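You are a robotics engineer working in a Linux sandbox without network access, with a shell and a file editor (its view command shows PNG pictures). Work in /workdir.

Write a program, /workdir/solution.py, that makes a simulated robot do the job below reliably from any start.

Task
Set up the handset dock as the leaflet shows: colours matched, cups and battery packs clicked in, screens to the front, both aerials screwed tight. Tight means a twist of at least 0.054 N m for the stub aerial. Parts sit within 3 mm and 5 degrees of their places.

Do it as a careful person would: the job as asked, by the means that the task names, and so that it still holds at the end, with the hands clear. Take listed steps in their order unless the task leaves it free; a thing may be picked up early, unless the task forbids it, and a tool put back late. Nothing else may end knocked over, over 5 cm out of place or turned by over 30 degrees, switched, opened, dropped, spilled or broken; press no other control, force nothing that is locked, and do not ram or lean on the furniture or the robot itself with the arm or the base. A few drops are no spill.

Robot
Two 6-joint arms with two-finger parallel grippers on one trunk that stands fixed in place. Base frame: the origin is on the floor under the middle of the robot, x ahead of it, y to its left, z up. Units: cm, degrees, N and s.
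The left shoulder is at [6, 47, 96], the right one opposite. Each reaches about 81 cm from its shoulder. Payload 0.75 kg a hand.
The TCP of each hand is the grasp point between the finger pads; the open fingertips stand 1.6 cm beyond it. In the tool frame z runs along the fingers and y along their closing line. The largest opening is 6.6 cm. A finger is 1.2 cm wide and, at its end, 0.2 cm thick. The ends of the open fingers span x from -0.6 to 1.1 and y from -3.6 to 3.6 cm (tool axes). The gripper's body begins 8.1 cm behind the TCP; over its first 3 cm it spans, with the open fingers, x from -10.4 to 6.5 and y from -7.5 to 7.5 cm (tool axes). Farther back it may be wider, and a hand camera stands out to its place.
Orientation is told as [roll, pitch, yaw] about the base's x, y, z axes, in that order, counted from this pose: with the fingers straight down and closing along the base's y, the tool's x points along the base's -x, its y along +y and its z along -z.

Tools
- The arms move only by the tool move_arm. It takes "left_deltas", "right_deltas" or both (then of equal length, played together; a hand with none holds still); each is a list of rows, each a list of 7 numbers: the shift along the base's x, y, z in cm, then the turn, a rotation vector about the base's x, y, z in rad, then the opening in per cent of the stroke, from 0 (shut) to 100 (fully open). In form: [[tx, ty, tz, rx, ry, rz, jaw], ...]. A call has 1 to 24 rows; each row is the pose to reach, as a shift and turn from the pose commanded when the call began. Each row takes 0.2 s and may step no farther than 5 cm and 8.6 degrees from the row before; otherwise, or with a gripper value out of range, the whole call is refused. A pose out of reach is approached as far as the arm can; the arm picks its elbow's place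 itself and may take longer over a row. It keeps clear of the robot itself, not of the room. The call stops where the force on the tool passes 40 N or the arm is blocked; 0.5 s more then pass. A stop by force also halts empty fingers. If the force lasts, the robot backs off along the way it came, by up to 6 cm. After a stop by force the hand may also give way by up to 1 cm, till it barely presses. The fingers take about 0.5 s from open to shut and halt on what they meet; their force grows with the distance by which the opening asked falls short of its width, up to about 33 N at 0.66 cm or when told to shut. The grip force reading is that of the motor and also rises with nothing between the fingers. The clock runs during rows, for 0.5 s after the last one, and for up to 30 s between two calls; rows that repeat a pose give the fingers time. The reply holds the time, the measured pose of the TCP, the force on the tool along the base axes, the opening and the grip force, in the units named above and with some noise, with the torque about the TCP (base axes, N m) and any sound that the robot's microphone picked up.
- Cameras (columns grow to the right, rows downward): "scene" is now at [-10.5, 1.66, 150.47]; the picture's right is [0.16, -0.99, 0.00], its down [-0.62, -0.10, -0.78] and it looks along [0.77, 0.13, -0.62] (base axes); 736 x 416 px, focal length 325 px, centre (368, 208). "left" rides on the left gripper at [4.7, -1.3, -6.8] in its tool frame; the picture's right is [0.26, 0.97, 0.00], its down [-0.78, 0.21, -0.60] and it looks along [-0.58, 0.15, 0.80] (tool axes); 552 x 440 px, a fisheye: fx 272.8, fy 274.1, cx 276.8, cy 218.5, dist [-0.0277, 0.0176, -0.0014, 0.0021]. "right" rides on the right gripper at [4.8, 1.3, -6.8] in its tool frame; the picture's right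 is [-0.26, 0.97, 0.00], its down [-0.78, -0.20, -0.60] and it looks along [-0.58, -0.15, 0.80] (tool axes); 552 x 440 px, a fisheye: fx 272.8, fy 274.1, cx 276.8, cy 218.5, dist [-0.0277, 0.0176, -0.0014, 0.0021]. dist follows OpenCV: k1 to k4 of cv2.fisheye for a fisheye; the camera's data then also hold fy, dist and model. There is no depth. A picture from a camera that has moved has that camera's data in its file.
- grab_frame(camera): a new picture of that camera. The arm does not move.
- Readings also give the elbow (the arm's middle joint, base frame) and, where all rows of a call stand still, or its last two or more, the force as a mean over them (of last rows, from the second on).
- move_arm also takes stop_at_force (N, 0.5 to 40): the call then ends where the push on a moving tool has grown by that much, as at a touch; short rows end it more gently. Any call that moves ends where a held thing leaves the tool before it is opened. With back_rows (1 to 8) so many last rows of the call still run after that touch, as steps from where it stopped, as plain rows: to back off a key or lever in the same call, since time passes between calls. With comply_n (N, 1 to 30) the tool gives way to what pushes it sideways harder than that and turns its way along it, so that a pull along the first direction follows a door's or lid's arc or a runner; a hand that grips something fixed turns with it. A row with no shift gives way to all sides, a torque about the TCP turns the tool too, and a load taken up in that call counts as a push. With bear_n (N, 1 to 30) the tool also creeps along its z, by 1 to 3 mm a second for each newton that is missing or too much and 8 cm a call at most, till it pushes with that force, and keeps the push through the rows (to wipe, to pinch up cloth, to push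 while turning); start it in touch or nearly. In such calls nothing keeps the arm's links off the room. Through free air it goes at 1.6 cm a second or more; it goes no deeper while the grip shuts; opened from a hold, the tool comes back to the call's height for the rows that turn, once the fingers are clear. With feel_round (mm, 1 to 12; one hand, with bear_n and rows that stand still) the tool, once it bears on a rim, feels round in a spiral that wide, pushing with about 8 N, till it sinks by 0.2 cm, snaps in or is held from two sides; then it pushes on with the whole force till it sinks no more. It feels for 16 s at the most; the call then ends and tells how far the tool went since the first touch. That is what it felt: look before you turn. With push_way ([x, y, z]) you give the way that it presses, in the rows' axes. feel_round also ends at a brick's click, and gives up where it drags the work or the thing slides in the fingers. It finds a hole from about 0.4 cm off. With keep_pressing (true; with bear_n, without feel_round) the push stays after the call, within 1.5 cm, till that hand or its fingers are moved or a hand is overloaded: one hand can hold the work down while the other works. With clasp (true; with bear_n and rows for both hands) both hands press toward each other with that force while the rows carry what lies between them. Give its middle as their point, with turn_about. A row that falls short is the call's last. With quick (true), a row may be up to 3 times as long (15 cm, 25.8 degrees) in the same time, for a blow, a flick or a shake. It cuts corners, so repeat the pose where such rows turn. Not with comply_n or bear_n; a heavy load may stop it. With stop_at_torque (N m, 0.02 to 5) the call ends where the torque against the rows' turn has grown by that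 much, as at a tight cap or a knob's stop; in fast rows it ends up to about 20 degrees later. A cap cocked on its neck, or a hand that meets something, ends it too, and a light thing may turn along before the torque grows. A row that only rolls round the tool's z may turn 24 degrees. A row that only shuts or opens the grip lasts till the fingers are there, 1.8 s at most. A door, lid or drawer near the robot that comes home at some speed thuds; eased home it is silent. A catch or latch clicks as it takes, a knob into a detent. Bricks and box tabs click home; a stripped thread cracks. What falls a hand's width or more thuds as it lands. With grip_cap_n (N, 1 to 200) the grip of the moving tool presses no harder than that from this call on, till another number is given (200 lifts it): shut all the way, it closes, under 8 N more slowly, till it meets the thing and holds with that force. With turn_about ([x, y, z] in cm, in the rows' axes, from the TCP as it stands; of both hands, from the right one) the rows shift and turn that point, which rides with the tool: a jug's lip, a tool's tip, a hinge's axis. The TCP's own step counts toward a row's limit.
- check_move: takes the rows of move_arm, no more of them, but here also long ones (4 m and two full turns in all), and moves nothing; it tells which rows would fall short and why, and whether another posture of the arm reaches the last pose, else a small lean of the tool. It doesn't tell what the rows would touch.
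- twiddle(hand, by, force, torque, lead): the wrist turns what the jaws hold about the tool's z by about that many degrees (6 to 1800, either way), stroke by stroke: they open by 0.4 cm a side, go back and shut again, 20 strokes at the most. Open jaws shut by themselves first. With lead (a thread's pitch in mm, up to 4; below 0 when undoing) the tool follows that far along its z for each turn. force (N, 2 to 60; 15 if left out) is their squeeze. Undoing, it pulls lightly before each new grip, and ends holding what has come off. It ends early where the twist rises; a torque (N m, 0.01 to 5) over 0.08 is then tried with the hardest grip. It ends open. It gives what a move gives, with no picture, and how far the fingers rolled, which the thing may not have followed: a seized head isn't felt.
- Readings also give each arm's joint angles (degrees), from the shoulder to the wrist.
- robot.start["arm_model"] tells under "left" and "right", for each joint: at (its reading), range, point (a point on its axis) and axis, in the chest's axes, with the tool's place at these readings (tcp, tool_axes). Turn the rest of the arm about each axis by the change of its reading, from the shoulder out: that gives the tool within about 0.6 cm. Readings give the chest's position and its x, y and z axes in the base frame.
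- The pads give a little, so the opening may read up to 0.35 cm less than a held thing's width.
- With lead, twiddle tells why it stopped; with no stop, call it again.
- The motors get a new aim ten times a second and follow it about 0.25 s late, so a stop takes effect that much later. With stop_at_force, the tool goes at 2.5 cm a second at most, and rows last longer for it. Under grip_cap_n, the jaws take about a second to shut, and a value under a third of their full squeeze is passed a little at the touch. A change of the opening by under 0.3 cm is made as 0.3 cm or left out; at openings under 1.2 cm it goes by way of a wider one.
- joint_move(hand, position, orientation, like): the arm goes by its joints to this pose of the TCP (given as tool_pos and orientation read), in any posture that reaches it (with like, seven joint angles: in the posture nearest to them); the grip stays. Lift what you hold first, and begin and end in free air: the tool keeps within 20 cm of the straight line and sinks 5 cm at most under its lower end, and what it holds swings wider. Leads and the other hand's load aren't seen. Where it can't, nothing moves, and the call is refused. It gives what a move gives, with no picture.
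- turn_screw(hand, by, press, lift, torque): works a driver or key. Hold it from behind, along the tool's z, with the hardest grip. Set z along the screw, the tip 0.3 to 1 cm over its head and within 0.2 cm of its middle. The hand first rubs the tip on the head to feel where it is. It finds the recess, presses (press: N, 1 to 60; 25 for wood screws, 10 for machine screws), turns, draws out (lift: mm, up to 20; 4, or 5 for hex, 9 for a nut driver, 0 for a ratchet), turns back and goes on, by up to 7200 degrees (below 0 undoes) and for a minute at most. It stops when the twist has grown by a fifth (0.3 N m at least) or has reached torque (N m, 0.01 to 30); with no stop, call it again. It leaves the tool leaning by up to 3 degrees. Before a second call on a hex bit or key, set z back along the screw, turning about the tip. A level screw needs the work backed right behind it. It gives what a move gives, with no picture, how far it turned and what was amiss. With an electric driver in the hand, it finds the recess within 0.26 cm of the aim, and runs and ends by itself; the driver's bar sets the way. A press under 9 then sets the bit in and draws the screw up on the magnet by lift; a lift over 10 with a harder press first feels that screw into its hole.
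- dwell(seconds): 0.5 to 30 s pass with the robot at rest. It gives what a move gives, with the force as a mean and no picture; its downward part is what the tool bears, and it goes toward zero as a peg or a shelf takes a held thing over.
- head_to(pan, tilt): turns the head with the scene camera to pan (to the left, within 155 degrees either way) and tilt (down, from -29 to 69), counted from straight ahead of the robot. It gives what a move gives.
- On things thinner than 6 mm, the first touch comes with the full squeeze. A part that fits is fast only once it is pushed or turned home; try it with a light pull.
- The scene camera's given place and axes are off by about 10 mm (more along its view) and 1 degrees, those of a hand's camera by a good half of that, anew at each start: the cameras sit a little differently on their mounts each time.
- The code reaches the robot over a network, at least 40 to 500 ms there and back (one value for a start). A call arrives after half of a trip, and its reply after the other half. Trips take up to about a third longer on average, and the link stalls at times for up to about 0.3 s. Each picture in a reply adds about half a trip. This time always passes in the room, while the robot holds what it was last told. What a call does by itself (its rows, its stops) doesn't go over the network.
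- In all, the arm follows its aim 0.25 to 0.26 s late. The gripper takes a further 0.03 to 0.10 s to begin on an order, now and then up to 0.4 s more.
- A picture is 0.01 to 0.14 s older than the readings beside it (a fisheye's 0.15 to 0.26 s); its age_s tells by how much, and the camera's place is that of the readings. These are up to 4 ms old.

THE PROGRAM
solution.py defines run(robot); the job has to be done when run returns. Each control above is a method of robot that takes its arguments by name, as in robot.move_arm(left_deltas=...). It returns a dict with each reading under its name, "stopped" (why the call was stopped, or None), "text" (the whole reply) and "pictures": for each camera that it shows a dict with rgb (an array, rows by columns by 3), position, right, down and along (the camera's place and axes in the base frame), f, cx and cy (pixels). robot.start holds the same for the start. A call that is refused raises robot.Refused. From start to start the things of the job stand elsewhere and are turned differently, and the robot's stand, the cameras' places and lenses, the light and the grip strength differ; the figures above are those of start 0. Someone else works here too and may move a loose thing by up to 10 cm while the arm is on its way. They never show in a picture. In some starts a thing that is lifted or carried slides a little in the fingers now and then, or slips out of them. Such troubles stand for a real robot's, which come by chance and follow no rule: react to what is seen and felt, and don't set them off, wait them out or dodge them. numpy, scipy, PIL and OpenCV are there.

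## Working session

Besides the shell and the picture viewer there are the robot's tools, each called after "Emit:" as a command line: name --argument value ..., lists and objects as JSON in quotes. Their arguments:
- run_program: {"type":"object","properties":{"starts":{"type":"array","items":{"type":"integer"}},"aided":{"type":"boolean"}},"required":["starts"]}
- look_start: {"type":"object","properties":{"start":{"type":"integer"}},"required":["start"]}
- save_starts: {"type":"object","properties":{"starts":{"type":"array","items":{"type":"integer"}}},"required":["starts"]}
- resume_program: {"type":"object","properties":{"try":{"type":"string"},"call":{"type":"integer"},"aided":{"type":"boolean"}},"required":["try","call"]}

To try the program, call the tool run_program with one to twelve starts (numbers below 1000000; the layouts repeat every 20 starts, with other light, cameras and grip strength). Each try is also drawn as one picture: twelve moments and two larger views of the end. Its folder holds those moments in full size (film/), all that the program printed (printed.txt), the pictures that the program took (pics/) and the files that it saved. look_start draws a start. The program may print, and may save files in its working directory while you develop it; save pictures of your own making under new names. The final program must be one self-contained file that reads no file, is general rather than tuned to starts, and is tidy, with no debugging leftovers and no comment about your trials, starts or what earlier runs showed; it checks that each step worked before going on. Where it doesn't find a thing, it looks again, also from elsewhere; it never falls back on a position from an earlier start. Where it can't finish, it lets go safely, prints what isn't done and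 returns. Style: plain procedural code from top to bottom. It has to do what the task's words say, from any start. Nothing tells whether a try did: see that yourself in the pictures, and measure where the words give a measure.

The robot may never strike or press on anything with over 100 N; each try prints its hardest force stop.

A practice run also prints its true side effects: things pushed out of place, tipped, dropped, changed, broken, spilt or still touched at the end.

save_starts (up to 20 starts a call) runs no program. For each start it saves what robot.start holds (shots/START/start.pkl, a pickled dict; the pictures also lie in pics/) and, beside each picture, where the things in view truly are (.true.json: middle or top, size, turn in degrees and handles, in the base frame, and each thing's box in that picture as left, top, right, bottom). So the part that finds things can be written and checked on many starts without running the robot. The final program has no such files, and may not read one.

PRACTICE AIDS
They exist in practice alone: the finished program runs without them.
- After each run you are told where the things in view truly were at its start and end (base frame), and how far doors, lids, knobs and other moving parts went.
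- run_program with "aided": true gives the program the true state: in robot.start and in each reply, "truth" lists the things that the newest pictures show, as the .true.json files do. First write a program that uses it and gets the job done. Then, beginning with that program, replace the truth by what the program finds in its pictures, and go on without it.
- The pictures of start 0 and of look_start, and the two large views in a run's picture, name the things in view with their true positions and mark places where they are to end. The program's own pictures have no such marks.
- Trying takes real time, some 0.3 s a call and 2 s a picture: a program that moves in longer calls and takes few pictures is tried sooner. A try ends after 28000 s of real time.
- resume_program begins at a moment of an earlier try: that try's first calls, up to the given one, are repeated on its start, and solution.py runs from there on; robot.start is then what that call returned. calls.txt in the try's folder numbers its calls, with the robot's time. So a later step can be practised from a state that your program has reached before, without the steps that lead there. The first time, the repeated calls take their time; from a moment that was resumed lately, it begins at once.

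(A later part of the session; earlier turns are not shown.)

```bash
cd /workdir && cat src/c_vision.py
```

```text
# ---------------------------------------------------------------- pictures

def project(picture, points):
    """Pixels of points that are given in the camera's axes."""
    x, y, z = points[..., 0], points[..., 1], points[..., 2]
    if "dist" in picture:
        k1, k2, k3, k4 = picture["dist"]
        off_axis = np.hypot(x, y) + 1e-9
        angle = np.minimum(np.arctan2(off_axis, z), 1.7)
        square = angle * angle
        scale = angle * (1 + square * (k1 + square * (k2 + square * (k3 + square * k4)))) / off_axis
    else:
        scale = 1 / np.maximum(z, 1e-3)
    return np.stack([picture["f"] * scale * x + picture["cx"],
                     picture.get("fy", picture["f"]) * scale * y + picture["cy"]], -1)


def pixels(picture, points):
    return project(picture, apply(inv(picture["pose"]), points))


def lookup(image, places):
    """The image at these pixels; beyond the frame, at its border."""
    height, width = image.shape[:2]
    return image[np.clip(places[..., 1] + 0.5, 0, height - 1).astype(int),
                 np.clip(places[..., 0] + 0.5, 0, width - 1).astype(int)]


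def paint_hull(image, places, value, grow=0):
    hull = cv2.convexHull(np.clip(places, -2000, 2000).round().astype(np.int32))
    cv2.fillConvexPoly(image, hull, value)
    if grow:
        cv2.polylines(image, [hull], True, value, 2 * grow + 1)


def given_pose(picture):
    left, _, right = np.linalg.svd(np.stack([picture["right"], picture["down"], picture["along"]], 1))
    return frame(left @ right, picture["position"])


def grab(camera):
    picture = dict(LINK["robot"].grab_frame(camera=camera)["pictures"][camera])
    picture["log"] = cv2.GaussianBlur(np.log(np.asarray(picture["rgb"], np.float32) + 10), (0, 0), 0.6)
    picture["hidden"] = np.ones(picture["log"].shape[:2], np.uint8)
    picture["hidden"][4:-4, 4:-4] = 0
    picture["pose"] = given_pose(picture)
    dev_picture(camera, picture)  # DEV
    return picture


def look(hand):
    """A picture from the hand's camera, with its true pose and with what the robot hides marked."""
    picture, arm = grab(hand), ARM[hand]
    joints = solve_joints(inv(SHOULDER[hand]) @ picture["pose"] @ inv(arm["given_mount"]), True)
    picture.update(hand=hand, joints=joints, pose=tool(hand, joints) @ arm["mount"])
    hidden = picture["hidden"]
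    rows, columns = np.indices(hidden.shape)
    hidden[np.hypot(columns - picture["cx"], rows - picture["cy"]) > 276] = 1
    heights = np.linspace(FINGER[0, 0], FINGER[-1, 0], 16)
    half, inner, outer = (np.interp(-heights, -FINGER[:, 0], FINGER[:, k]) for k in (1, 2, 3))
    for side in (-1, 1):
        rings = np.stack([np.c_[PAD[0] + edge * half, side * (opening(hand) / 2 + face), heights]
                          for edge in (-1, 0, 1) for face in (inner, outer)], 1)
        rings = project(picture, apply(inv(arm["mount"]), rings))
        for k in range(len(rings) - 1):
            paint_hull(hidden, rings[k:k + 2].reshape(-1, 2), 1, 4)
    other = other_hand(hand)
    centres, radii = arm_spheres(other, sensed(other)[None], opening(other))
    for point, radius in zip(apply(inv(picture["pose"]), centres[0]), radii):
        if point[2] > radius:
            place = project(picture, point).round().astype(int)
            cv2.circle(hidden, tuple(place.tolist()), int(1.2 * picture["f"] * (radius + 0.7) / norm(point)), 1, -1)
    return picture


def tints(picture):
    """For each pixel, its number in TINTS; the board's wood tells the light and the colour cast."""
    if "tints" not in picture:
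        places = pixels(picture, grid(np.arange(-17, 11, 1.0), np.arange(-42, 43, 1.0), [0.0]))
        places = places[lookup(picture["hidden"], places) == 0]
        seen = lookup(picture["log"], places) - np.log(np.array(PAINT["wood"]) + 10)
        seen = seen[np.ptp(seen, axis=1) < 0.35]
        if len(seen) > 30:
            LINK["light"] = np.median(seen[seen.mean(1) >= np.percentile(seen.mean(1), 60)], 0)
        red, green, blue = np.moveaxis(picture["log"] - LINK.get("light", 0), -1, 0)
        picture["tints"] = np.select(
            [(blue - red > 0.4) & (blue - green > 0.18), (green - red > 0.25) & (green - blue > 0.12),
             (red - green > 0.29) & (green - blue > 0.18), green - blue > 0.5,
             (red + green + blue < 3 * np.log(72)) & (green - blue < 0.22)],
            [TINTS.index(name) for name in ("blue", "green", "orange", "yellow", "black")], 0).astype(np.uint8)
    return picture["tints"]


# ---------------------------------------------------------------- what the things should look like

def cast_at(thing, eye, rays):
    """Which rays (in the thing's axes) meet it, how far away, and on which of its planes."""
    inverse = 1 / np.where(np.abs(rays) < 1e-9, 1e-9, rays)
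    first, second = ((thing["middle"] + side * thing["half"] - eye) * inverse for side in (-1, 1))
    index = np.flatnonzero(np.maximum(np.minimum(first, second).max(1), 0) <= np.maximum(first, second).min(1))
    planes, owner = thing["planes"], thing["owner"]
    slope = planes[:, :3] @ rays[index].T + 1e-12
    depth = -(planes @ np.r_[eye, 1])[:, None] / slope
    entering, starts = np.where(slope < 0, depth, -np.inf), np.flatnonzero(np.diff(owner, prepend=-1))
    near, far = np.maximum.reduceat(entering, starts), np.minimum.reduceat(np.where(slope < 0, np.inf, depth), starts)
    near[(near > far) | (near < 0)] = np.inf
    hit = np.isfinite(near.min(0))
    return index[hit], near.min(0)[hit], np.where(owner[:, None] == near.argmin(0), entering, -np.inf).argmax(0)[hit]


def cast(scene, eye, rays):
    """What each ray meets first in a scene, which is a list of things with their poses."""
    count = len(rays)
    seen = dict(depth=np.full(count, 1e3), paint=np.full((count, 3), 4.9), tint=np.zeros(count, int),
                normal=np.zeros((count, 3)), name=np.full(count, "", object))
    for thing, pose in scene:
        index, depth, plane = cast_at(thing, (eye - pose[:3, 3]) @ pose[:3, :3], rays @ pose[:3, :3])
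        nearer = depth < seen["depth"][index]
        index, solid = index[nearer], thing["owner"][plane[nearer]]
        seen["depth"][index], seen["normal"][index] = depth[nearer], thing["planes"][plane[nearer], :3] @ pose[:3, :3].T
        seen["paint"][index], seen["tint"][index] = thing["paint"][solid], thing["tint"][solid]
        seen["name"][index] = thing["name"]
    return seen


def present_scene():
    return [(thing, where(thing)) for thing in placed()]


def visible_edges(picture, camera, scene, thing):
    """The points of the thing's outline that should show as edges, with the change of colour across each."""
    pose, eye, into_camera = where(thing), camera[:3, 3], inv(camera)
    points, along, first, second = np.split(thing["outline"], 4, axis=1)
    facing = [((apply(inv(pose), eye) - points) * normal).sum(1) > 0 for normal in (first, second)]
    is_crease = facing[0] & facing[1] & ((first * second).sum(1) < 0.6)
    points, along = apply(pose, points), along @ pose[:3, :3].T
    across = np.cross(along, unit(points - eye))
    keep = (is_crease | (facing[0] != facing[1])) & (norm(across) > 0.12)
    keep &= lookup(picture["hidden"], project(picture, apply(into_camera, points))) == 0
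    points, along, across, length = points[keep], along[keep], unit(across[keep]), norm(across[keep])
    distance = norm(points - eye)
    step = np.maximum(0.05, 0.0025 * distance)
    one, two = (cast(scene, eye, unit(points - eye + side * step[:, None] * across)) for side in (1, -1))
    keep = (distance - np.minimum(one["depth"], two["depth"])) * (length if thing["is_rod"] else 1) < 0.12 + 5 * step
    keep &= (one["name"] == thing["name"]) | (two["name"] == thing["name"])
    colour = one["paint"] - two["paint"]
    shade = np.log((1.63 + np.maximum(one["normal"][:, 2], -0.4)) / (1.63 + np.maximum(two["normal"][:, 2], -0.4)))
    keep &= ((np.abs(colour).max(1) > 0.05) | (norm(one["normal"] - two["normal"]) > 0.9)
             | ((np.abs(one["depth"] - two["depth"]) > 0.5) & (np.abs(shade) > 0.1)))
    points, along, across = points[keep], along[keep], across[keep]
    places, is_foot = project(picture, apply(into_camera, points)), (thing["name"] == "dock") & (points[:, 2] < 0.1)
    normal = unit(project(picture, apply(into_camera, points + 0.01 * along)) - places)[:, ::-1] * [-1, 1]
    scale = ((project(picture, apply(into_camera, points + 0.01 * across)) - places) * normal).sum(1)[:, None] / 0.01
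    return dict(points=points, places=places, normal=normal * np.sign(scale), rate=across * np.abs(scale),
                colour=colour[keep], shade=shade[keep], length=np.minimum(2.5 * length[keep], 1),
                is_dim=(np.maximum(one["paint"], two["paint"])[keep].max(1) < np.log(85)) | is_foot)


def edge_response(picture, edges, reach):
    """How well the picture shows each expected edge at offsets across it, and how much each edge counts."""
    offsets = np.arange(-reach - 2, reach + 2.1, 0.5)
    line = edges["places"][:, None] + offsets[:, None] * edges["normal"][:, None]
    profile = 0
    for aside in (-1.5, 0, 1.5):
        places = (line + aside * edges["normal"][:, None, ::-1] * [-1, 1]).astype(np.float32)
        profile = profile + cv2.remap(picture["log"], places, None, cv2.INTER_LINEAR,
                                      borderMode=cv2.BORDER_REPLICATE) / 3
    change, broad_change = profile[:, 6:-2] - profile[:, 2:-6], profile[:, 8:] - profile[:, :-8]
    hue = edges["colour"] - edges["colour"].mean(1, keepdims=True)
    light, vivid = edges["colour"].mean(1) + edges["shade"], norm(hue) > 0.3
    trust = np.where(np.abs(light) > 0.25, light, 0) * np.where(vivid, 0.3, 1)
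    response = (broad_change * hue[:, None]).sum(2) + trust[:, None] * change.mean(2)
    response /= np.maximum(np.where(edges["is_dim"], 0.3, 0.7) * (norm(hue) ** 2 + trust * light), 1e-3)[:, None]
    plain = (norm(hue) < 0.15) & (trust == 0)
    response[plain] = np.abs(change[plain].mean(2)) / 0.25
    weight = np.where(vivid, 1, np.clip(np.abs(light), 0.3, 1) * np.where(plain, 0.5, 1))
    return offsets[4:-4], np.maximum(response, 0), weight * edges["length"]


def likeliest_edge(offsets, response, expected, blur):
    """The offset of the best edge near the expected one, and how sure it is."""
    left, middle, right = response[:, :-2], response[:, 1:-1], response[:, 2:]
    score = ((middle >= left) & (middle > right)) * np.minimum(middle, 1) ** 1.5
    score = score * np.exp(-0.5 * ((offsets[1:-1] - expected[:, None]) / blur) ** 2)
    best = np.arange(len(score)), score.argmax(1)
    fine = 0.5 * (left[best] - right[best]) / np.minimum(left[best] - 2 * middle[best] + right[best], -1e-6)
    return offsets[1:-1][best[1]] + 0.5 * np.clip(fine, -1, 1), score[best] ** 2 / (score.sum(1) + 0.05)


def leeway(place, angle, axes=np.eye(3), pivot=np.zeros(3)):
    """The weights that hold a pose to its place (cm) and turn (degrees) along these axes, at a pivot off its middle."""
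    lever = np.eye(6)
    lever[:3, 3:] = np.cross(np.eye(3), pivot).T
    blocks = (axes / (np.ones(3) * spread) ** 2 @ axes.T for spread in (place, np.radians(angle)))
    return lever.T @ block_diag(*blocks) @ lever


FIXED = leeway(1e-3, 1e-2)
SLIDING = leeway([0.7, 0.7, 0.03], [0.2, 0.2, 8])
LOOSE = leeway(0.5, 6)
DOCK_LEEWAY = leeway([0.2, 0.2, 0.01], [0.05, 0.05, 1])
CAMERA_LEEWAY = leeway(0.13, 0.18)


def fit(pictures, thing, weights, blur, camera_weights=CAMERA_LEEWAY):
    """Moves the thing, within its leeway, till its edges and those of its cups lie on those of the pictures.

    It gets "shown", how many of its edges between two colours were looked for, "support", the share of them
    that was found, and a "credit" for all edges found less those missed.
    Returns the cameras' poses, which give way a little too.
    """
    members = [thing] + [rider for rider in riders(thing) if rider["kind"] == "cup"]
    poses = np.array([where(thing)] + [picture["pose"] for picture in pictures])
    pivots = np.vstack([centre(thing), poses[1:, :3, 3]])
    prior = block_diag(weights, *[camera_weights] * len(pictures))
    steps, cameras = np.zeros((len(poses), 6)), poses[1:]
    thing.update(support=0, shown=0, credit=0)
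    for width in np.r_[np.geomspace(blur, 1, 1 + int(np.ceil(np.log(blur) / 0.6))), 1]:
        scene, found = present_scene(), []
        for k, j in grid(np.arange(len(pictures)), np.arange(len(members))):
            edges = visible_edges(pictures[k], cameras[k], scene, members[j])
            if len(edges["points"]):
                slopes = np.zeros((len(edges["points"]), len(poses), 6))
                for index, sign in ((0, 1), (k + 1, -1)):
                    levers = edges["points"] - pivots[index]
                    slopes[:, index] = sign * np.c_[edges["rate"], np.cross(levers, edges["rate"])]
                offsets, response, weight = edge_response(pictures[k], edges, int(2 * width + 2))
                found.append((slopes.reshape(len(weight), -1), response, weight,
                              norm(edges["rate"]), norm(edges["colour"]) > 0.05, edges["length"]))
        if not found:
            break
        slopes, response, weight, scale, painted, length = (np.concatenate(column) for column in zip(*found))
        change = np.zeros(steps.size)
        for _ in range(3):
            target, sure = likeliest_edge(offsets, response, slopes @ change, width)
            weighted = slopes.T * weight * sure / (2 * width) ** 2
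            change = np.linalg.solve(weighted @ slopes + prior, weighted @ target - prior @ steps.ravel())
        steps += change.reshape(-1, 6)
        is_close = np.abs(offsets - (slopes @ change)[:, None]) < np.maximum(0.8, 0.05 * scale)[:, None]
        met = (response * is_close).max(1) > 0.4
        count = weight ** 2 * painted
        thing.update(shown=count.sum(), support=count @ met / (count.sum() + 3),
                     credit=count @ (met - 0.45) + (0.9 * length * ~painted) @ (met - 0.3))
        fitted, *cameras = moved(poses, steps, pivots)
        set_pose(thing, fitted)
    dev_fit(pictures, [(thing, weights)], poses, steps)  # DEV
    return cameras


def colour_match(pictures, thing):
    """The share of the thing's visible surface that has the colour it should have."""
    points = apply(where(thing), thing["middle"] + thing["half"] * RANDOM.uniform(-1, 1, (800, 3)))
    scene, right, looked_at = present_scene(), 0, 0
    for picture in pictures:
        eye, places = picture["pose"][:3, 3], pixels(picture, points)
        seen = cast(scene, eye, unit(points - eye))
        visible = (seen["name"] == thing["name"]) & (seen["tint"] > 0) & (lookup(picture["hidden"], places) == 0)
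        right += (visible & (lookup(tints(picture), places) == seen["tint"])).sum()
        looked_at += visible.sum()
    return right / (looked_at + 10)


# ---------------------------------------------------------------- searching pictures

def climb(score, poses, spread, point, rounds=5, brood=250):
    """The best pose that random steps of shrinking size, turning about a point of the pose, lead to."""
    for k in range(rounds):
        best = poses[np.argsort(-score(poses))[:8]]
        parents = best[RANDOM.integers(len(best), size=brood)]
        steps = RANDOM.normal(size=(brood, 6)) * spread * 0.1 ** (k / rounds)
        poses = np.concatenate([best, moved(parents, steps, apply(parents, point))])
    scores = score(poses)
    return poses[scores.argmax()], scores.max()


def dock_likeness(picture, views):
    """For poses of the dock in the camera's axes, how well its colours and the wood about it match the picture."""
    if "pattern" not in LINK:
        on_labels = np.add.outer(list(BAYS.values()), [-3.2, -1.8, 1.0, 2.3]).ravel()
        points = np.r_[grid(np.arange(-9, 9.1, 2.0), np.arange(-19.25, 20, 3.5), [DOCK_TOP]),
                       grid([-4.4, -3.0], on_labels, [DOCK_TOP])]
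        scene = [(THINGS[name], np.eye(4)) for name in ("board", "dock")]
        LINK["pattern"] = points, cast(scene, 1e2 * Z, unit(points - 1e2 * Z))["paint"]
    points, paint = LINK["pattern"]
    if "soft" not in picture:
        picture["soft"] = cv2.GaussianBlur(picture["log"], (0, 0), 1.5)
    places = project(picture, apply(views, points))
    shown = (lookup(picture["hidden"], places) == 0)[..., None]
    count = shown.sum(1, keepdims=True) + 1e-6
    seen, due = ((colours - (colours * shown).sum(1, keepdims=True) / count) * shown
                 for colours in (lookup(picture["soft"], places), paint))
    seen, due = (colours - 0.6 * colours.mean(2, keepdims=True) for colours in (seen, due))
    match = (seen * due).sum((1, 2)) / np.sqrt((seen ** 2).sum((1, 2)) * (due ** 2).sum((1, 2)) + 1e-6)
    return match * np.minimum(count.ravel() / len(points) * 2, 1)


def evidence(picture, thing):
    """An image that is 1 where the thing's colour shows unexplained, -1 where it can't be, and 0 where unknown."""
    own = tints(picture) == thing["tint"][0]
    covered, dark, explained = np.zeros((3,) + own.shape, np.uint8)
    for other, pose in present_scene():
        if other["kind"] != "ground" and other is not thing:
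            for low, high, tint in zip(other["low"], other["high"], other["tint"]):
                places = pixels(picture, apply(pose, grid(*np.linspace(low, high, 3).T)))
                paint_hull(covered, places, 1)
                if other["kind"] == "fixture":
                    paint_hull(dark, places, 1)
                if tint == thing["tint"][0]:
                    paint_hull(explained, places, 1, 2)
    may_be_label = np.isin(tints(picture), thing["tint"][thing["tint"] > 0])
    image = np.where(own, 1.0 - explained, np.where(may_be_label, 0, 0.7 * covered - 1))
    if thing["tint"][0] == TINTS.index("black"):
        image *= 1 - own * (0.3 * covered + 0.4 * dark)
    return (image * (1 - picture["hidden"])).astype(np.float32)


def silhouette_score(thing, pictures, images, poses):
    """The evidence inside the thing's outline less that close around it, summed over the pictures."""
    inner = thing["half"] * ([0.45, 0.45, 1] if thing["is_rod"] else 1)
    points, areas, is_outer = [], [], []
    for outer, k, side in grid([0, 1], np.arange(3), [-1, 1]):
        half = inner + outer * np.clip(0.7 * inner, 0.6, 1.2)
        counts = np.clip(np.ceil(half * 1.3), 2, 6).astype(int)
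        face = grid(*[[side] if j == k else (2 * np.arange(n) + 1) / n - 1 for j, n in enumerate(counts)]) * half
        is_screen = thing["kind"] == "handset" and (outer, k, side) == (0, 0, -1)
        points.append(face + thing["middle"])
        areas.append(np.tile(side * np.eye(3)[k] * half.prod() / half[k] / len(face) * (not is_screen), (len(face), 1)))
        is_outer += [outer == 1] * len(face)
    points, areas, is_outer = np.vstack(points), np.vstack(areas), np.array(is_outer)
    total = np.zeros(len(poses))
    for picture, image in zip(pictures, images):
        views = inv(picture["pose"]) @ poses
        eyes = inv(views)[:, :3, 3] - thing["middle"]
        seen = lookup(image, project(picture, apply(views, points)))
        seen = np.where(is_outer, -0.6 * np.maximum(seen, 0), seen + 0.6 * np.maximum(seen, 0))
        total += (np.maximum(unit(eyes) @ areas.T, 0) * seen).sum(1) * np.minimum(35 / norm(eyes), 1) ** 2
    return total / (norm(areas[~is_outer]).sum() / 4)


def rest_leeway(thing, pose):
    """How a thing that rests in about this pose can be off it."""
    if thing["kind"] == "stylus" and pose[2, 2] > 0.7:
        return leeway([0.2, 0.2, 0.1], [12, 12, 1], pivot=-3.7 * pose[:3, 2])
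    is_leaning = 0.1 < abs(pose[2, 2]) < 0.7 if thing["is_rod"] else np.abs(pose[2, :3]).max() < 0.997
    if is_leaning or apply(pose, corners(thing))[:, 2].min() > 1:
        return LOOSE
    return leeway([0.7, 0.7, 0.2], [2, 2, 8]) if thing["is_rod"] and pose[2, 2] < 0.7 else SLIDING


def is_confirmed(thing, least=0.5):
    return thing["support"] > least and thing["shown"] > 15


def is_refuted(thing):
    return thing["support"] < 0.35 and thing["shown"] > 15 and thing["credit"] < 0


def track(picture, thing, weights, spread=2.0):
    """Fits a thing that should lie within its leeway, or so many times that; if held, it may have slid down.

    Returns whether it was found there, or None if too little of it is in view to tell.
    A thing that isn't in the hand also corrects the arm's model for the posture of this, the hand's newest picture.
    """
    arm, expected = ARM[picture["hand"]], where(thing)
    is_held, is_dock = rides_on(thing, picture["hand"]), thing["name"] == "dock"

    def fit_from(pose, handicap):
        set_pose(thing, pose)
        camera = fit([picture], thing, weights, 8, FIXED if is_held or "pinned" in picture else CAMERA_LEEWAY)[0]
        state = {key: thing[key] for key in ("at", "support", "shown", "credit")}
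        return thing["credit"] - handicap * thing["shown"], state, camera
    results = [fit_from(expected, 0)]
    if thing["shown"] <= 15:
        set_pose(thing, expected)
        return None
    if thing["support"] < 0.75:
        set_pose(thing, expected)
        steps = spread * RANDOM.multivariate_normal(np.zeros(6), np.linalg.inv(weights), 1500)
        poses = moved(expected, steps, centre(thing))
        if is_dock:
            poses[0] = climb(lambda poses: dock_likeness(picture, inv(picture["pose"]) @ poses),
                             poses, [1, 1, 0, 0, 0, 0.05], np.zeros(3))[0]
        else:
            poses = poses[np.argsort(-silhouette_score(thing, [picture], [evidence(picture, thing)], poses))]
        results += [fit_from(pose, 0.2 if is_held else 0.05) for pose in poses[:4]]
        for slide in np.arange(0.6, 4.5, 0.6) if is_held else ():
            results.append(fit_from(shift(*slide * tool(picture["hand"])[:3, :3] @ arm["down"]) @ expected, 0.2))
    _, best, camera = max(results, key=lambda result: result[0])
    thing.update(best)
    is_as_taken = is_held and best is results[0][1]
    is_plain = is_dock or thing["support"] > (0.55 if is_as_taken else 0.8)
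    if not is_confirmed(thing, 0.35 if is_as_taken else 0.5) or not (is_plain or colour_match([picture], thing) > 0.5):
        set_pose(thing, expected)
        return False
    if not is_held:
        arm["base"] = camera @ inv(links(picture["joints"] + arm["offset"])[2] @ arm["mount"])
        picture.update(pose=camera, pinned=True)
    return True


def rough_guesses(thing, pictures, images, low, high, height=0):
    """The likeliest poses and their merits, by outline alone, of the thing resting so high within these bounds."""
    score = partial(silhouette_score, thing, pictures, images)
    spacing, is_handset = 0.4 if thing["is_rod"] else 0.8, thing["kind"] == "handset"
    places = grid(np.arange(low[0], high[0], spacing), np.arange(low[1], high[1], spacing), [0.0])
    guesses = []
    for up in [up for up, _ in RESTS[thing["kind"]] if up.sum() > 0 or (is_handset and up[0] < 0)]:
        middles = places + np.outer(ground_height(places) + height + abs(up @ thing["half"]), Z)
        seen = np.array([lookup(image, pixels(picture, middles)) for picture, image in zip(pictures, images)])
        votes = seen.sum(0) + 1.3 * RANDOM.random(len(places))
        if is_handset or height:
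            chart = seen.sum(0).reshape(len(np.unique(places[:, 0])), -1)
            votes = np.maximum(votes, 0) + cv2.dilate(chart, np.ones((9, 9))).ravel()
        likely = places[np.argsort(-votes)[:min(450, (votes > 1.31).sum() + 1)]]
        yaws = [0] if thing["is_rod"] and up[2] else np.arange(0, 360 if is_handset and not up[0] else 180, 15)
        poses = lifted(resting(thing, up, (likely[:, None] + np.outer(yaws, Z)).reshape(-1, 3)), height)
        scores, lean = score(poses), 0.15 * (thing["kind"] == "stylus" and up[2])
        for _ in range(3):
            if len(poses):
                near = norm(apply(poses, thing["middle"]) - apply(poses[scores.argmax()], thing["middle"])) < 4
                seeds = poses[near][np.argsort(-scores[near])[:8]]
                spread = [0.6, 0.6, 0, lean, lean, 0.12]
                guesses.append(climb(score, seeds, spread, thing["middle"], 5, 300 if lean else 80))
                poses, scores = poses[~near], scores[~near]
    return sorted(guesses, key=lambda guess: -guess[1])


def fitted_flips(thing, pose, pictures):
    """Fits the thing each way round that has this outline. Returns the poses that hold up, each after its credit."""
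    results = []
    flips = [np.eye(4), turn(X, 180)] + ([] if thing["is_rod"] else [turn(Y, 180), turn(Z, 180)])
    poses = lifted(pose, -overhang(thing, pose)) @ shift(*thing["middle"]) @ flips @ shift(*-thing["middle"])
    for flipped in [*poses, *[lifted(low, overhang(thing, low)) for low in poses if overhang(thing, low) > 0.3]]:
        if thing["is_rod"] and flipped[2, 2] < -0.7:
            continue
        set_pose(thing, flipped)
        weights = rest_leeway(thing, flipped)
        fit(pictures, thing, weights, 4)
        match = colour_match(pictures, thing)
        is_as_before = thing["last_seen"] is not None and norm(between(thing["last_seen"], flipped)[3:]) < 1
        dev_note("   guess", thing["name"], centre(thing), where(thing)[2, :3], thing["support"], thing["shown"], match, thing["credit"] * match ** 2)  # DEV
        has_room = thing["kind"] in ("stylus", "handset") or thing_room(thing, where(thing)[None], 1)[0] > -1.2
        if is_confirmed(thing, 0.62 if weights is LOOSE else 0.5) and match > 0.45 and thing["credit"] > 0 and has_room:
            bonus = 1.3 if is_as_before and not thing["is_doubtful"] else 1
            results.append((thing["credit"] * match ** 2 * bonus, where(thing)))
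    return results


def search(thing, pictures, low=BOARD_LOW, high=BOARD_HIGH, may_lean=False):
    """Looks for the thing within these bounds, resting in any way or, if need be, lying or leaning on another.

    Returns 0 if it wasn't found, and else up to 1, by how much better its pose fits than one that is turned over.
    """
    thing.update(on=None, at=None)
    images = [evidence(picture, thing) for picture in pictures]
    heights = [0, HANDSET_THICKNESS] if may_lean and thing["kind"] != "handset" else [0]
    guesses = sum((rough_guesses(thing, pictures, images, low, high, height) for height in heights), [])
    results, first_merit = [], 0
    for pose, merit in sorted(guesses, key=lambda guess: -guess[1])[:6]:
        middle = apply(pose, thing["middle"])
        dev_note("   rough", middle, pose[2, :3], merit)  # DEV
        is_elsewhere = results and norm(middle - apply(results[0][1], thing["middle"])) > 4
        if merit < max(0.2, 0.6 * first_merit) or is_elsewhere:
            continue
        views = [picture for picture, image in zip(pictures, images)
                 if silhouette_score(thing, [picture], [image], pose[None]) > 0.1]
        views = sorted(views, key=lambda picture: norm(picture["pose"][:3, 3] - middle))[:4]
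        if len(views) > 1:
            results += fitted_flips(thing, pose, views)
            for _ in range(2 * may_lean):
                spread = [1, 1, 1.5, 0.35, 0.35, 0.25]
                leaning, _ = climb(partial(silhouette_score, thing, pictures, images),
                                   pose[None], spread, thing["middle"], 10, 400)
                results += [(0.8 * credit, fitted) for credit, fitted in fitted_flips(thing, leaning, views)]
            results = [result for result in results if apply(result[1], thing["middle"])[0] > low[0] - 2]
            results.sort(key=lambda result: -result[0])
            first_merit = max(first_merit, merit * bool(results))
    thing["at"] = results[0][1] if results else None
    if not results:
        return 0
    axes = slice(2, 3) if thing["is_rod"] else slice(3)
    rivals = [credit for credit, pose in results if norm((pose - thing["at"])[:3, axes].T).max() > 0.7]
    return max(1 - max(rivals, default=0) / results[0][0], 0.01)
```

```bash
cd /workdir && cat src/d_motion.py
```

```text
# ---------------------------------------------------------------- room to move

# Space off the board that is left to the leaflet, to whatever lies at the sides, to the robot's stand and to the wall.
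KEEP_OUT = [(shift(41, 5, 0), np.array([19, 35, 30])), (shift(18, 67, 0), np.array([42, 20, 5])),
            (shift(18, -67, 0), np.array([42, 20, 7])), (shift(-47, 0, 0), np.array([23, 80, 10])),
            (shift(0, -88, 0), np.array([100, 20, 100]))]


def fill(low, high, radius):
    """Spheres (x, y, z, radius) that fill a box."""
    low, high = np.add(low, radius), np.subtract(high, radius)
    counts = np.ceil(np.maximum(high - low, 0) / (1.5 * radius) - 0.01).astype(int) + 1
    centres = grid(*[np.linspace(a, b, n) if n > 1 else [(a + b) / 2] for a, b, n in zip(low, high, counts)])
    return np.c_[centres, np.full(len(centres), radius)]


def spheres_of(thing, largest):
    return fill(thing["middle"] - thing["half"], thing["middle"] + thing["half"], min(thing["half"].min(), largest))


def hand_spheres():
    """Spheres in tool axes; the last column tells to which side each goes when the fingers open."""
    finger = []
    for z in (1.4, 0.9, 0.3, -0.4, -1.2, -2.2, -3.4, -4.8, -6.6):
        half, inner, outer = (np.interp(-z, -FINGER[:, 0], FINGER[:, k]) for k in (1, 2, 3))
        finger.append(fill([PAD[0] - half, inner, z], [PAD[0] + half, outer, z], (outer - inner) / 2))
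    finger = np.vstack(finger)
    body = np.vstack([fill([-2.4, -7.7, -11.1], [2.8, 7.7, -8.0], 1.55),
                      fill([-10.6, -2.4, -13], [-5.6, 2.4, -8.4], 1.4),
                      fill([3.6, -2.2, -9.4], [6.7, 2.2, -6.3], 1.2), fill([-6, -2, -14], [4, 2, -10], 2),
                      fill([-3.2, -3.2, -23], [3.2, 3.2, -10], 3.2)])
    return np.vstack([np.c_[spheres, np.full(len(spheres), side)]
                      for spheres, side in ((finger, 1), (finger * [1, -1, 1, 1], -1), (body, 0))])


HAND_SPHERES = hand_spheres()
HAND_SLOP = 0.1 * norm(HAND_SPHERES[:, :3] - 1.5 * Z)     # farther from the fingertips, more room is wanted


def other_hand(hand):
    return HANDS[hand == "left"]


def load_of(hand):
    return [thing for thing in parts() if rides_on(thing, hand)]


def hand_at(poses, gaps):
    """The centres of the hand's spheres at these tool poses and openings."""
    return apply(poses, HAND_SPHERES[:, :3] + np.multiply.outer(np.multiply.outer(gaps, HAND_SPHERES[:, 4] / 2), Y))


def arm_spheres(hand, joints, gap):
    """Centres and radii of spheres over hand and forearm, for each row of joint angles."""
    base = ARM[hand]["base"]
    elbow, wrist, pose = links(joints + ARM[hand]["offset"])
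    forearm = apply(base, wrist[:, None] + np.linspace(0.1, 1, 7)[:, None] * (elbow - wrist)[:, None])
    return np.concatenate([hand_at(base @ pose, gap), forearm], 1), np.r_[HAND_SPHERES[:, 3], [3.5] * 7]


def blocks_of(things):
    """The things as boxes: the pose of the middle and half the size."""
    blocks = []
    for thing in things:
        pose = where(thing)
        if thing["name"] == "dock":
            blocks.append((pose @ shift(0, 0, DOCK_TOP / 2), thing["half"] * [1, 1, 0] + DOCK_TOP / 2 * Z))
            blocks += [(pose @ shift(x, y, DOCK_TOP), np.array([0.5, 0.5, STUD_HEIGHT])) for x, y in STUDS.values()]
        else:
            blocks.append((pose @ shift(*thing["middle"]), thing["half"]))
    return blocks


def room(centres, radii, wanted, blocks):
    """For each row of spheres, the smallest gap to the blocks as a share of the gap wanted; 1 at most."""
    least = np.ones(len(centres))
    lowest, highest = (centres - (radii + wanted)[:, None]).min(1), (centres + (radii + wanted)[:, None]).max(1)
    for pose, half in blocks:
        reach = np.abs(pose[:3, :3]) @ half
        near = np.flatnonzero(((lowest < pose[:3, 3] + reach) & (highest > pose[:3, 3] - reach)).all(1) & (least > -1))
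        outside = np.abs((centres[near] - pose[:3, 3]) @ pose[:3, :3]) - half
        gaps = norm(np.maximum(outside, 0)) + np.minimum(outside.max(2), 0) - radii
        least[near] = np.minimum(least[near], (gaps / wanted).min(1))
    return least


def hand_room(poses, gaps, things, keep_out=()):
    """The room that the hand has among the things when it works at these poses."""
    centres, body = hand_at(poses, gaps), HAND_SPHERES[:, 4] == 0
    return np.minimum(room(centres, HAND_SPHERES[:, 3], 0.3 + HAND_SLOP, blocks_of(things)),
                      room(centres[:, body], HAND_SPHERES[body, 3], HAND_SLOP[body], keep_out))


def thing_room(thing, poses, wanted):
    """The room that the thing has in these poses among the other things."""
    spheres = spheres_of(thing, 1.3)
    others = [other for other in placed()
              if other["kind"] != "ground" and other is not thing and not rides_on(other, thing["name"])]
    return room(apply(poses, spheres[:, :3]), spheres[:, 3], np.full(len(spheres), wanted), blocks_of(others))


def travel_room(hand, joints, gap):
    """The room that the arm and its load have when they pass through these joint angles."""
    load, other = load_of(hand), other_hand(hand)
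    centres, radii = arm_spheres(hand, joints, gap)
    wanted = 4 + np.r_[HAND_SLOP, [2] * 7]
    for thing in load:
        spheres = spheres_of(thing, 0.9)
        carried = apply(tool(hand, joints) @ inv(tool(hand)) @ where(thing), spheres[:, :3])
        centres = np.concatenate([centres, carried], 1)
        radii, wanted = np.r_[radii, spheres[:, 3]], np.r_[wanted, [4.5] * len(spheres)]
    blocks = blocks_of(thing for thing in placed() if not rides_on(thing, hand)) + KEEP_OUT
    if not all(is_placed(thing) for thing in parts()):
        blocks.append((shift(0, 0, 0), np.array([40, 70, 13])))
    others, sizes = arm_spheres(other, sensed(other)[None], opening(other))
    blocks += [(shift(*point), np.full(3, size + 1)) for point, size in zip(others[0, ::2], sizes[::2]) if size > 1]
    return room(centres, radii, wanted, blocks)


# ---------------------------------------------------------------- moving

def call(tool_name, **arguments):
    """Tells whether the robot took the call and went through with it."""
    try:
        reply = getattr(LINK["robot"], tool_name)(**arguments)
    except LINK["robot"].Refused as refusal:
        print("Refused:", refusal)
        return False
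    LINK["reading"] = reply
    sounds = [line for line in reply["text"].splitlines() if "heard" in line]
    LINK["clicks"] += any("snap" in sound or "click" in sound for sound in sounds)
    dev_call(tool_name, arguments, reply)  # DEV
    return not reply["stopped"] and "out of reach" not in reply["text"]


def dense(path, step=3.5):
    """The path of joint angles with enough points put between for the tool to make only small steps."""
    points = [path[:1]]
    for start, end in zip(path, path[1:]):
        poses = links(np.linspace(start, end, 9))[2]
        length = norm(np.diff(poses[:, :3, 3], axis=0)).max() / step
        swing = Rotation.from_matrix((poses[1:] @ inv(poses[:-1]))[:, :3, :3]).magnitude().max() / 0.125
        points.append(np.linspace(start, end, 2 + int(8 * max(length, swing)))[1:])
    return np.vstack(points)


def send(hand, path, rest=0, **options):
    """Commands the joints along the path. Tells whether the robot went through with it."""
    arm = ARM[hand]
    path = np.array([arm["aim"], *path] + [path[-1]] * rest)
    path[1:, 2], path[1:, 4] = np.maximum(path[1:, 2], np.radians(23)), np.maximum(path[1:, 4], np.radians(10))
    path = dense(path)[1:]
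    for piece in np.array_split(path, (len(path) + 23) // 24):
        start = links(arm["aim"])[2]
        rows = [[*between(start, pose).tolist(), 100 * arm["jaw"] / WIDEST] for pose in links(piece)[2]]
        if not call("move_arm", **{hand + "_deltas": rows}, **options):
            arm["aim"], arm["astray"] = aim_for(hand, sensed(hand)), True
            return False
        arm["aim"] = piece[-1]
    return True


def set_aim(hand, joints):
    """Goes to these joint angles by an absolute command, after which the robot's aim is known for sure."""
    pose = SHOULDER[hand] @ links(joints)[2]
    angles = Rotation.from_matrix(pose[:3, :3] @ STRAIGHT_DOWN).as_euler("xyz", degrees=True)
    like = np.insert(np.degrees(joints * JOINT_SIGNS[hand]), 2, 0)
    if call("joint_move", hand=hand, position=pose[:3, 3].tolist(), orientation=angles.tolist(), like=like.tolist()):
        ARM[hand].update(aim=joints, astray=False)


def grip(hand, width, **options):
    ARM[hand]["jaw"] = float(np.clip(width, 0, WIDEST))
    return send(hand, [ARM[hand]["aim"]], 1, **options)


def route(hand, goal, gap):
    """The least risky way to the goal on which the arm first rises by its shoulder and at last sinks by it."""
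    start, shoulder = sensed(hand), np.eye(6)[1]
    rises = grid(*[[0, 0.1, 0.22, 0.36, 0.55]] * 2)
    best = np.inf, None
    for first, second in rises[np.argsort(rises.sum(1))]:
        path = np.array([start, start - first * shoulder, goal - second * shoulder, goal])
        if best[0] > 0.1 * (first + second):
            risk = (np.exp(6 - 6 * travel_room(hand, dense(path, 1.8), gap)) - 1).sum() / 400
            best = min(best, (risk + 0.1 * (first + second), path), key=lambda pair: pair[0])
    return best[1]


def aim_for(hand, joints):
    """The aim that makes the joints settle at these angles, but for their play."""
    heights = links(joints[..., None, :] + 1e-5 * np.eye(7, 6))[2][..., 2, 3]
    return joints + SAG * (heights[..., :6] - heights[..., 6:]) / 1e-5 + ARM[hand]["bias"]


def learn_bias(hand, start, least):
    """Learns how far off their aim the joints settle; those that came over the least angle have used up their play."""
    arm, here = ARM[hand], sensed(hand)
    lag = arm["aim"] - aim_for(hand, here)
    play = np.where(np.abs(here - start) > least, PLAY * np.sign(here - start), np.clip(lag, -PLAY, PLAY))
    arm["bias"] = arm["bias"] + 0.25 * np.clip(lag - play, -0.012, 0.012)


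def travel(hand, goal, jaw=None):
    """Goes through free air to these joint angles. Tells whether it got there."""
    arm = ARM[hand]
    if not np.isfinite(goal).all():
        return False
    if arm["astray"]:
        arm["bias"] = np.zeros(6)
        set_aim(hand, aim_for(hand, sensed(hand)) - 0.02 * np.eye(6)[1])
    arm.update(base=arm["stand"], jaw=arm["jaw"] if jaw is None else jaw)
    way = route(hand, goal, max(arm["jaw"], opening(hand)))
    path, trailing, origin = [], np.zeros(6), way[0]
    for start, end, step in zip(way, way[1:], (2, 3.5, 2)):
        if norm(end - start) > 0:
            moving = np.abs(end - start) > CLOSE_ENOUGH
            trailing, origin = np.where(moving, PLAY * np.sign(end - start), trailing), np.where(moving, start, origin)
            path += list(aim_for(hand, dense(np.array([start, end, end]), step)[1:]) + trailing)
    went = send(hand, path or [arm["aim"]], 1)
    if went:
        learn_bias(hand, origin, 0.03)
    return went


def park(hand):
    if np.abs(sensed(hand) - PARKED).max() > 0.1:
        travel(hand, PARKED)


def give_for(hand, force, point):
    """How far beyond their place the joints must be aimed for the tool to push with this force at this point."""
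    joints = sensed(hand)
    poses = tool(hand, np.vstack([joints, joints + 1e-5 * np.eye(6)]))
    places = apply(poses, apply(inv(poses[0]), point)) / 100
    return (places[1:] - places[0]) / 1e-5 @ force / STIFFNESS


def nudge(hand, target, push=None, point=None, step=1.0, rest=1):
    """One straight move to the target that allows for the play in the joints; in touch, with a push (N) at a point."""
    start, here = sensed(hand), tool(hand)
    way = between(here, target)
    count = 1 + int(max(norm(way[:3]) / step, norm(way[3:]) / (0.08 * step)))
    path = joints_for(hand, moved(here, np.outer(np.arange(1, count + 1) / count, way), here[:3, 3]))
    path = path[path[:, 2] > min(np.radians(25), start[2])] - start
    if not len(path):
        return False
    give = 0 if push is None else give_for(hand, np.asarray(push, float), target[:3, 3] if point is None else point)
    side = np.sign(path[-1] + give) * (np.abs(path[-1] + give) > CLOSE_ENOUGH)
    went = send(hand, aim_for(hand, start + path) + give + PLAY * side, rest)
    if went and push is None:
        learn_bias(hand, start, 1.5 * CLOSE_ENOUGH)
    return went


def sweep(hand, poses, push=np.zeros(3), **options):
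    """Takes the tool through these close poses, the first being about where it is, with a push (N) at the pads."""
    joints = joints_for(hand, poses[1:])
    if not np.isfinite(joints).all():
        return False
    trailing = [np.clip(ARM[hand]["aim"] - aim_for(hand, sensed(hand)), -PLAY, PLAY)]
    for step in np.diff([sensed(hand), *joints], axis=0):
        trailing.append(np.clip(trailing[-1] + 4 * step, -PLAY, PLAY))
    return send(hand, aim_for(hand, joints) + trailing[1:] + give_for(hand, push, apply(tool(hand), PAD)), **options)


def settle(hand, target, within, tries, point=PAD, upright=0.5):
    """Nudges till a point of the tool is within so many cm of its target; errors in height count by `upright`."""
    for attempt in range(tries + 1):
        error = between(tool(hand), target, point)
        if norm(error[:3] * [1, 1, upright]) < within and norm(error[3:]) < 0.008 + 0.05 * within:
            return True
        if attempt == tries or not nudge(hand, target):
            return False


def descend(hand, target, within):
    """Comes straight down on the target from above it. Tells whether nothing was in the way."""
    height = tool(hand)[2, 3] - target[2, 3]
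    settle(hand, lifted(target, height), 2 * within, 3, upright=0.2)
    for stop in np.linspace(height, 0.3, 2 + int(abs(height) / 2.2))[1:]:
        if not nudge(hand, lifted(target, stop)):
            return False
        if tool(hand)[2, 3] - target[2, 3] > stop + 0.9:
            bias = ARM[hand]["bias"]
            nudge(hand, lifted(target, stop))
            if tool(hand)[2, 3] - target[2, 3] > stop + 0.9:
                ARM[hand]["bias"] = bias
                return False
        settle(hand, lifted(target, stop), 2.5 * within, 2, upright=0)
    return True


def rise(hand, height):
    """Goes straight up, or as far as the arm reaches."""
    target = lifted(tool(hand), height)
    nudge(hand, lifted(tool(hand), min(height, 1.5)), step=0.5)
    return nudge(hand, target, step=1.5, rest=1)


# ---------------------------------------------------------------- looking about

def viewpoints(hand, point, nearest, farthest, count=900):
    """Joint angles that give the hand's camera a clear view of the point, their costs and the camera's places."""
    lean = np.c_[RANDOM.normal(0, 0.5, (count, 2)), np.zeros(count)]
    axes = rot(lean) @ turn(Z, RANDOM.uniform(0, 360, count))[:, :3, :3] @ STRAIGHT_DOWN
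    eye, distance = ARM[hand]["mount"][:3, 3], RANDOM.uniform(nearest, farthest, count)
    poses = frame(axes, point) @ frame(place=-eye - np.outer(distance, unit(np.array([-0.33, -0.04 * eye[1], 1]))))
    joints, eyes = joints_for(hand, poses), apply(poses, eye)
    cost = strain(joints)
    keep = np.flatnonzero(np.isfinite(cost) & (eyes[:, 2] - point[2] > 0.3 * distance))
    keep = keep[travel_room(hand, joints[keep], WIDEST) >= 0.8]
    scene = [(thing, pose) for thing, pose in present_scene()
             if (np.abs(apply(inv(pose), point) - thing["middle"]) > thing["half"] + 0.3).any()]
    keep = keep[cast(scene, point, unit(eyes[keep] - point))["depth"] > distance[keep]]
    return joints[keep], cost[keep], eyes[keep]


def look_at(point, hands, distances, unlike, steep=1):
    """A picture of the point by whichever of the hands can best take it, from another side than these pictures."""
    choices = []
    for hand in hands:
        joints, cost, eyes = viewpoints(hand, point, *distances)
        cost = cost + 0.25 * np.abs(joints - sensed(hand)).max(1)
        cost += 0.04 * norm(eyes - point) - steep * unit(eyes - point)[:, 2]
        for picture in unlike:
            cost += 4 * np.maximum(unit(eyes - point) @ unit(picture["pose"][:3, 3] - point) - 0.5, 0)
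        if len(cost):
            choices.append((cost.min(), hand, joints[cost.argmin()]))
    if not choices:
        return []
    _, hand, joints = min(choices, key=lambda choice: choice[0])
    park(other_hand(hand))
    travel(hand, joints, WIDEST)
    return [look(hand)]


def find_dock():
    """The dock's pose in the robot's base frame, or None."""
    tilts = [(0, 52), (0, 42), (20, 50), (-20, 50), (0, 62)]
    for pan, tilt in tilts:
        call("head_to", pan=pan, tilt=tilt)
        picture = grab("scene")

        def score(poses):
            return dock_likeness(picture, inv(picture["pose"]) @ poses)
        guesses = grid(np.arange(24, 76, 1.5), np.arange(-30, 31, 2.0), [70, 75, 80], [-24, -12, 0, 12, 24])
        poses = frame(place=guesses[:, :3]) @ turn(Z, guesses[:, 3])
        scores = np.concatenate([score(some) for some in np.array_split(poses, 10)])
        pose, merit = climb(score, poses[np.argsort(-scores)[:8]], [1, 1, 2, 0, 0, 0.08], np.zeros(3))
        picture["pose"] = inv(pose) @ picture["pose"]
        camera = fit([picture], THINGS["dock"], FIXED, 2, leeway([2, 2, 3], [0.3, 0.3, 4]))[0]
        dev_note("dock", merit, pose[:3, 3], THINGS["dock"]["support"], (given_pose(picture) @ inv(camera))[:3, 3])  # DEV
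        if merit > 0.6 and THINGS["dock"]["support"] > 0.4:
            return given_pose(picture) @ inv(camera)
    return None


def relocate_dock():
    """Looks at the dock from afar, in case it has been moved. Tells whether it was seen."""
    pictures = []
    for _ in range(4):
        pictures += look_at(centre(THINGS["dock"]), HANDS, (28, 36), pictures)
        if pictures and track(pictures[-1], THINGS["dock"], leeway([2, 2, 0.01], [0.05, 0.05, 5])):
            dev_note("DOCK", between(np.eye(4), where(THINGS["dock"])))  # DEV
            return True
    return False


def solve_arm(hand, shots, base):
    """Fits the arm's base, its joints' offsets and its camera's mount to where the camera was seen to be."""
    joints, cameras = (np.array(column) for column in zip(*shots))
    spread = np.r_[2, 2, 2, 0.015, 0.015, 0.04, 0.03, 0.03, 0.03, 0.06, 0.06, 0.06, 0.4, 0.4, 0.6, 0.007, 0.007, 0.007]

    def model(values):
        values = values * spread
        return dict(base=moved(base, values[:6], np.zeros(3)), offset=values[6:12],
                    mount=MOUNT[hand] @ frame(rot(values[15:]), values[12:15]))

    def misfit(values):
        arm = model(values)
        error = arm["base"] @ links(joints + arm["offset"])[2] @ arm["mount"] @ inv(cameras)
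        swings = Rotation.from_matrix(error[:, :3, :3]).as_rotvec()
        return np.r_[np.c_[error[:, :3, 3] / 0.06, swings / 0.004].ravel(), values]
    values = least_squares(misfit, np.zeros(18)).x
    values = least_squares(misfit, values, loss="soft_l1").x
    ARM[hand].update(model(values), stand=model(values)["base"])
    dev_note("arm", hand, len(shots), "rms", np.sqrt((misfit(values)[:-18].reshape(-1, 6) ** 2).mean(0)), values * spread)  # DEV
    return np.abs(misfit(values)[:-18]).reshape(-1, 6).max(1)


def calibrate(hand):
    """Views the dock from many postures. Returns the pictures, or None if the arm could not be pinned down."""
    dock, base, shots, pictures, tried = THINGS["dock"], ARM[hand]["base"], [], [], [PARKED]
    side = 1 if hand == "left" else -1
    for attempt in range(22):
        point = np.array([0, side * RANDOM.uniform(-3, 12), DOCK_TOP + 1.5])
        joints, cost, eyes = viewpoints(hand, point, 22, 32)
        if not len(joints):
            continue
        novelty = norm((joints[:, None] - tried) * [3, 1.5, 1.5, 1, 1.5, 0.6]).min(1) * min(attempt / 2, 1)
        cost += 0.5 * np.abs(joints - sensed(hand)).max(1) - 2 * novelty - 3 * np.minimum(unit(eyes - point)[:, 2], 0.8)
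        tried.append(joints[cost.argmin()])
        travel(hand, tried[-1], WIDEST)
        picture = look(hand)
        if len(shots) < 5:
            spread, wrist = np.array([1.5, 1.5, 1.5, 0.07, 0.07, 0.07]), apply(picture["pose"], -8 * Z)
            guesses = moved(picture["pose"], RANDOM.normal(size=(3000, 6)) * spread, wrist)
            picture["pose"], _ = climb(lambda poses: dock_likeness(picture, inv(poses)), guesses, spread / 2, 25 * Z, 7)
        camera = fit([picture], dock, FIXED, 10, leeway(2, 4))[0]
        dev_note("view", np.degrees(picture["joints"]), dock["support"], dock["shown"])  # DEV
        if dock["support"] > 0.55 and dock["shown"] > 200:
            shots.append((picture["joints"], camera))
            pictures.append(picture)
            misfits = solve_arm(hand, shots, base)
            if len(shots) > 5 and misfits.max() > 6:
                del shots[misfits.argmax()], pictures[misfits.argmax()]
                misfits = solve_arm(hand, shots, base)
            if len(shots) >= 10 and misfits.max() <= 6:
                for picture, (_, camera) in zip(pictures, shots):
                    picture["pose"] = camera
                return pictures
    return None
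```

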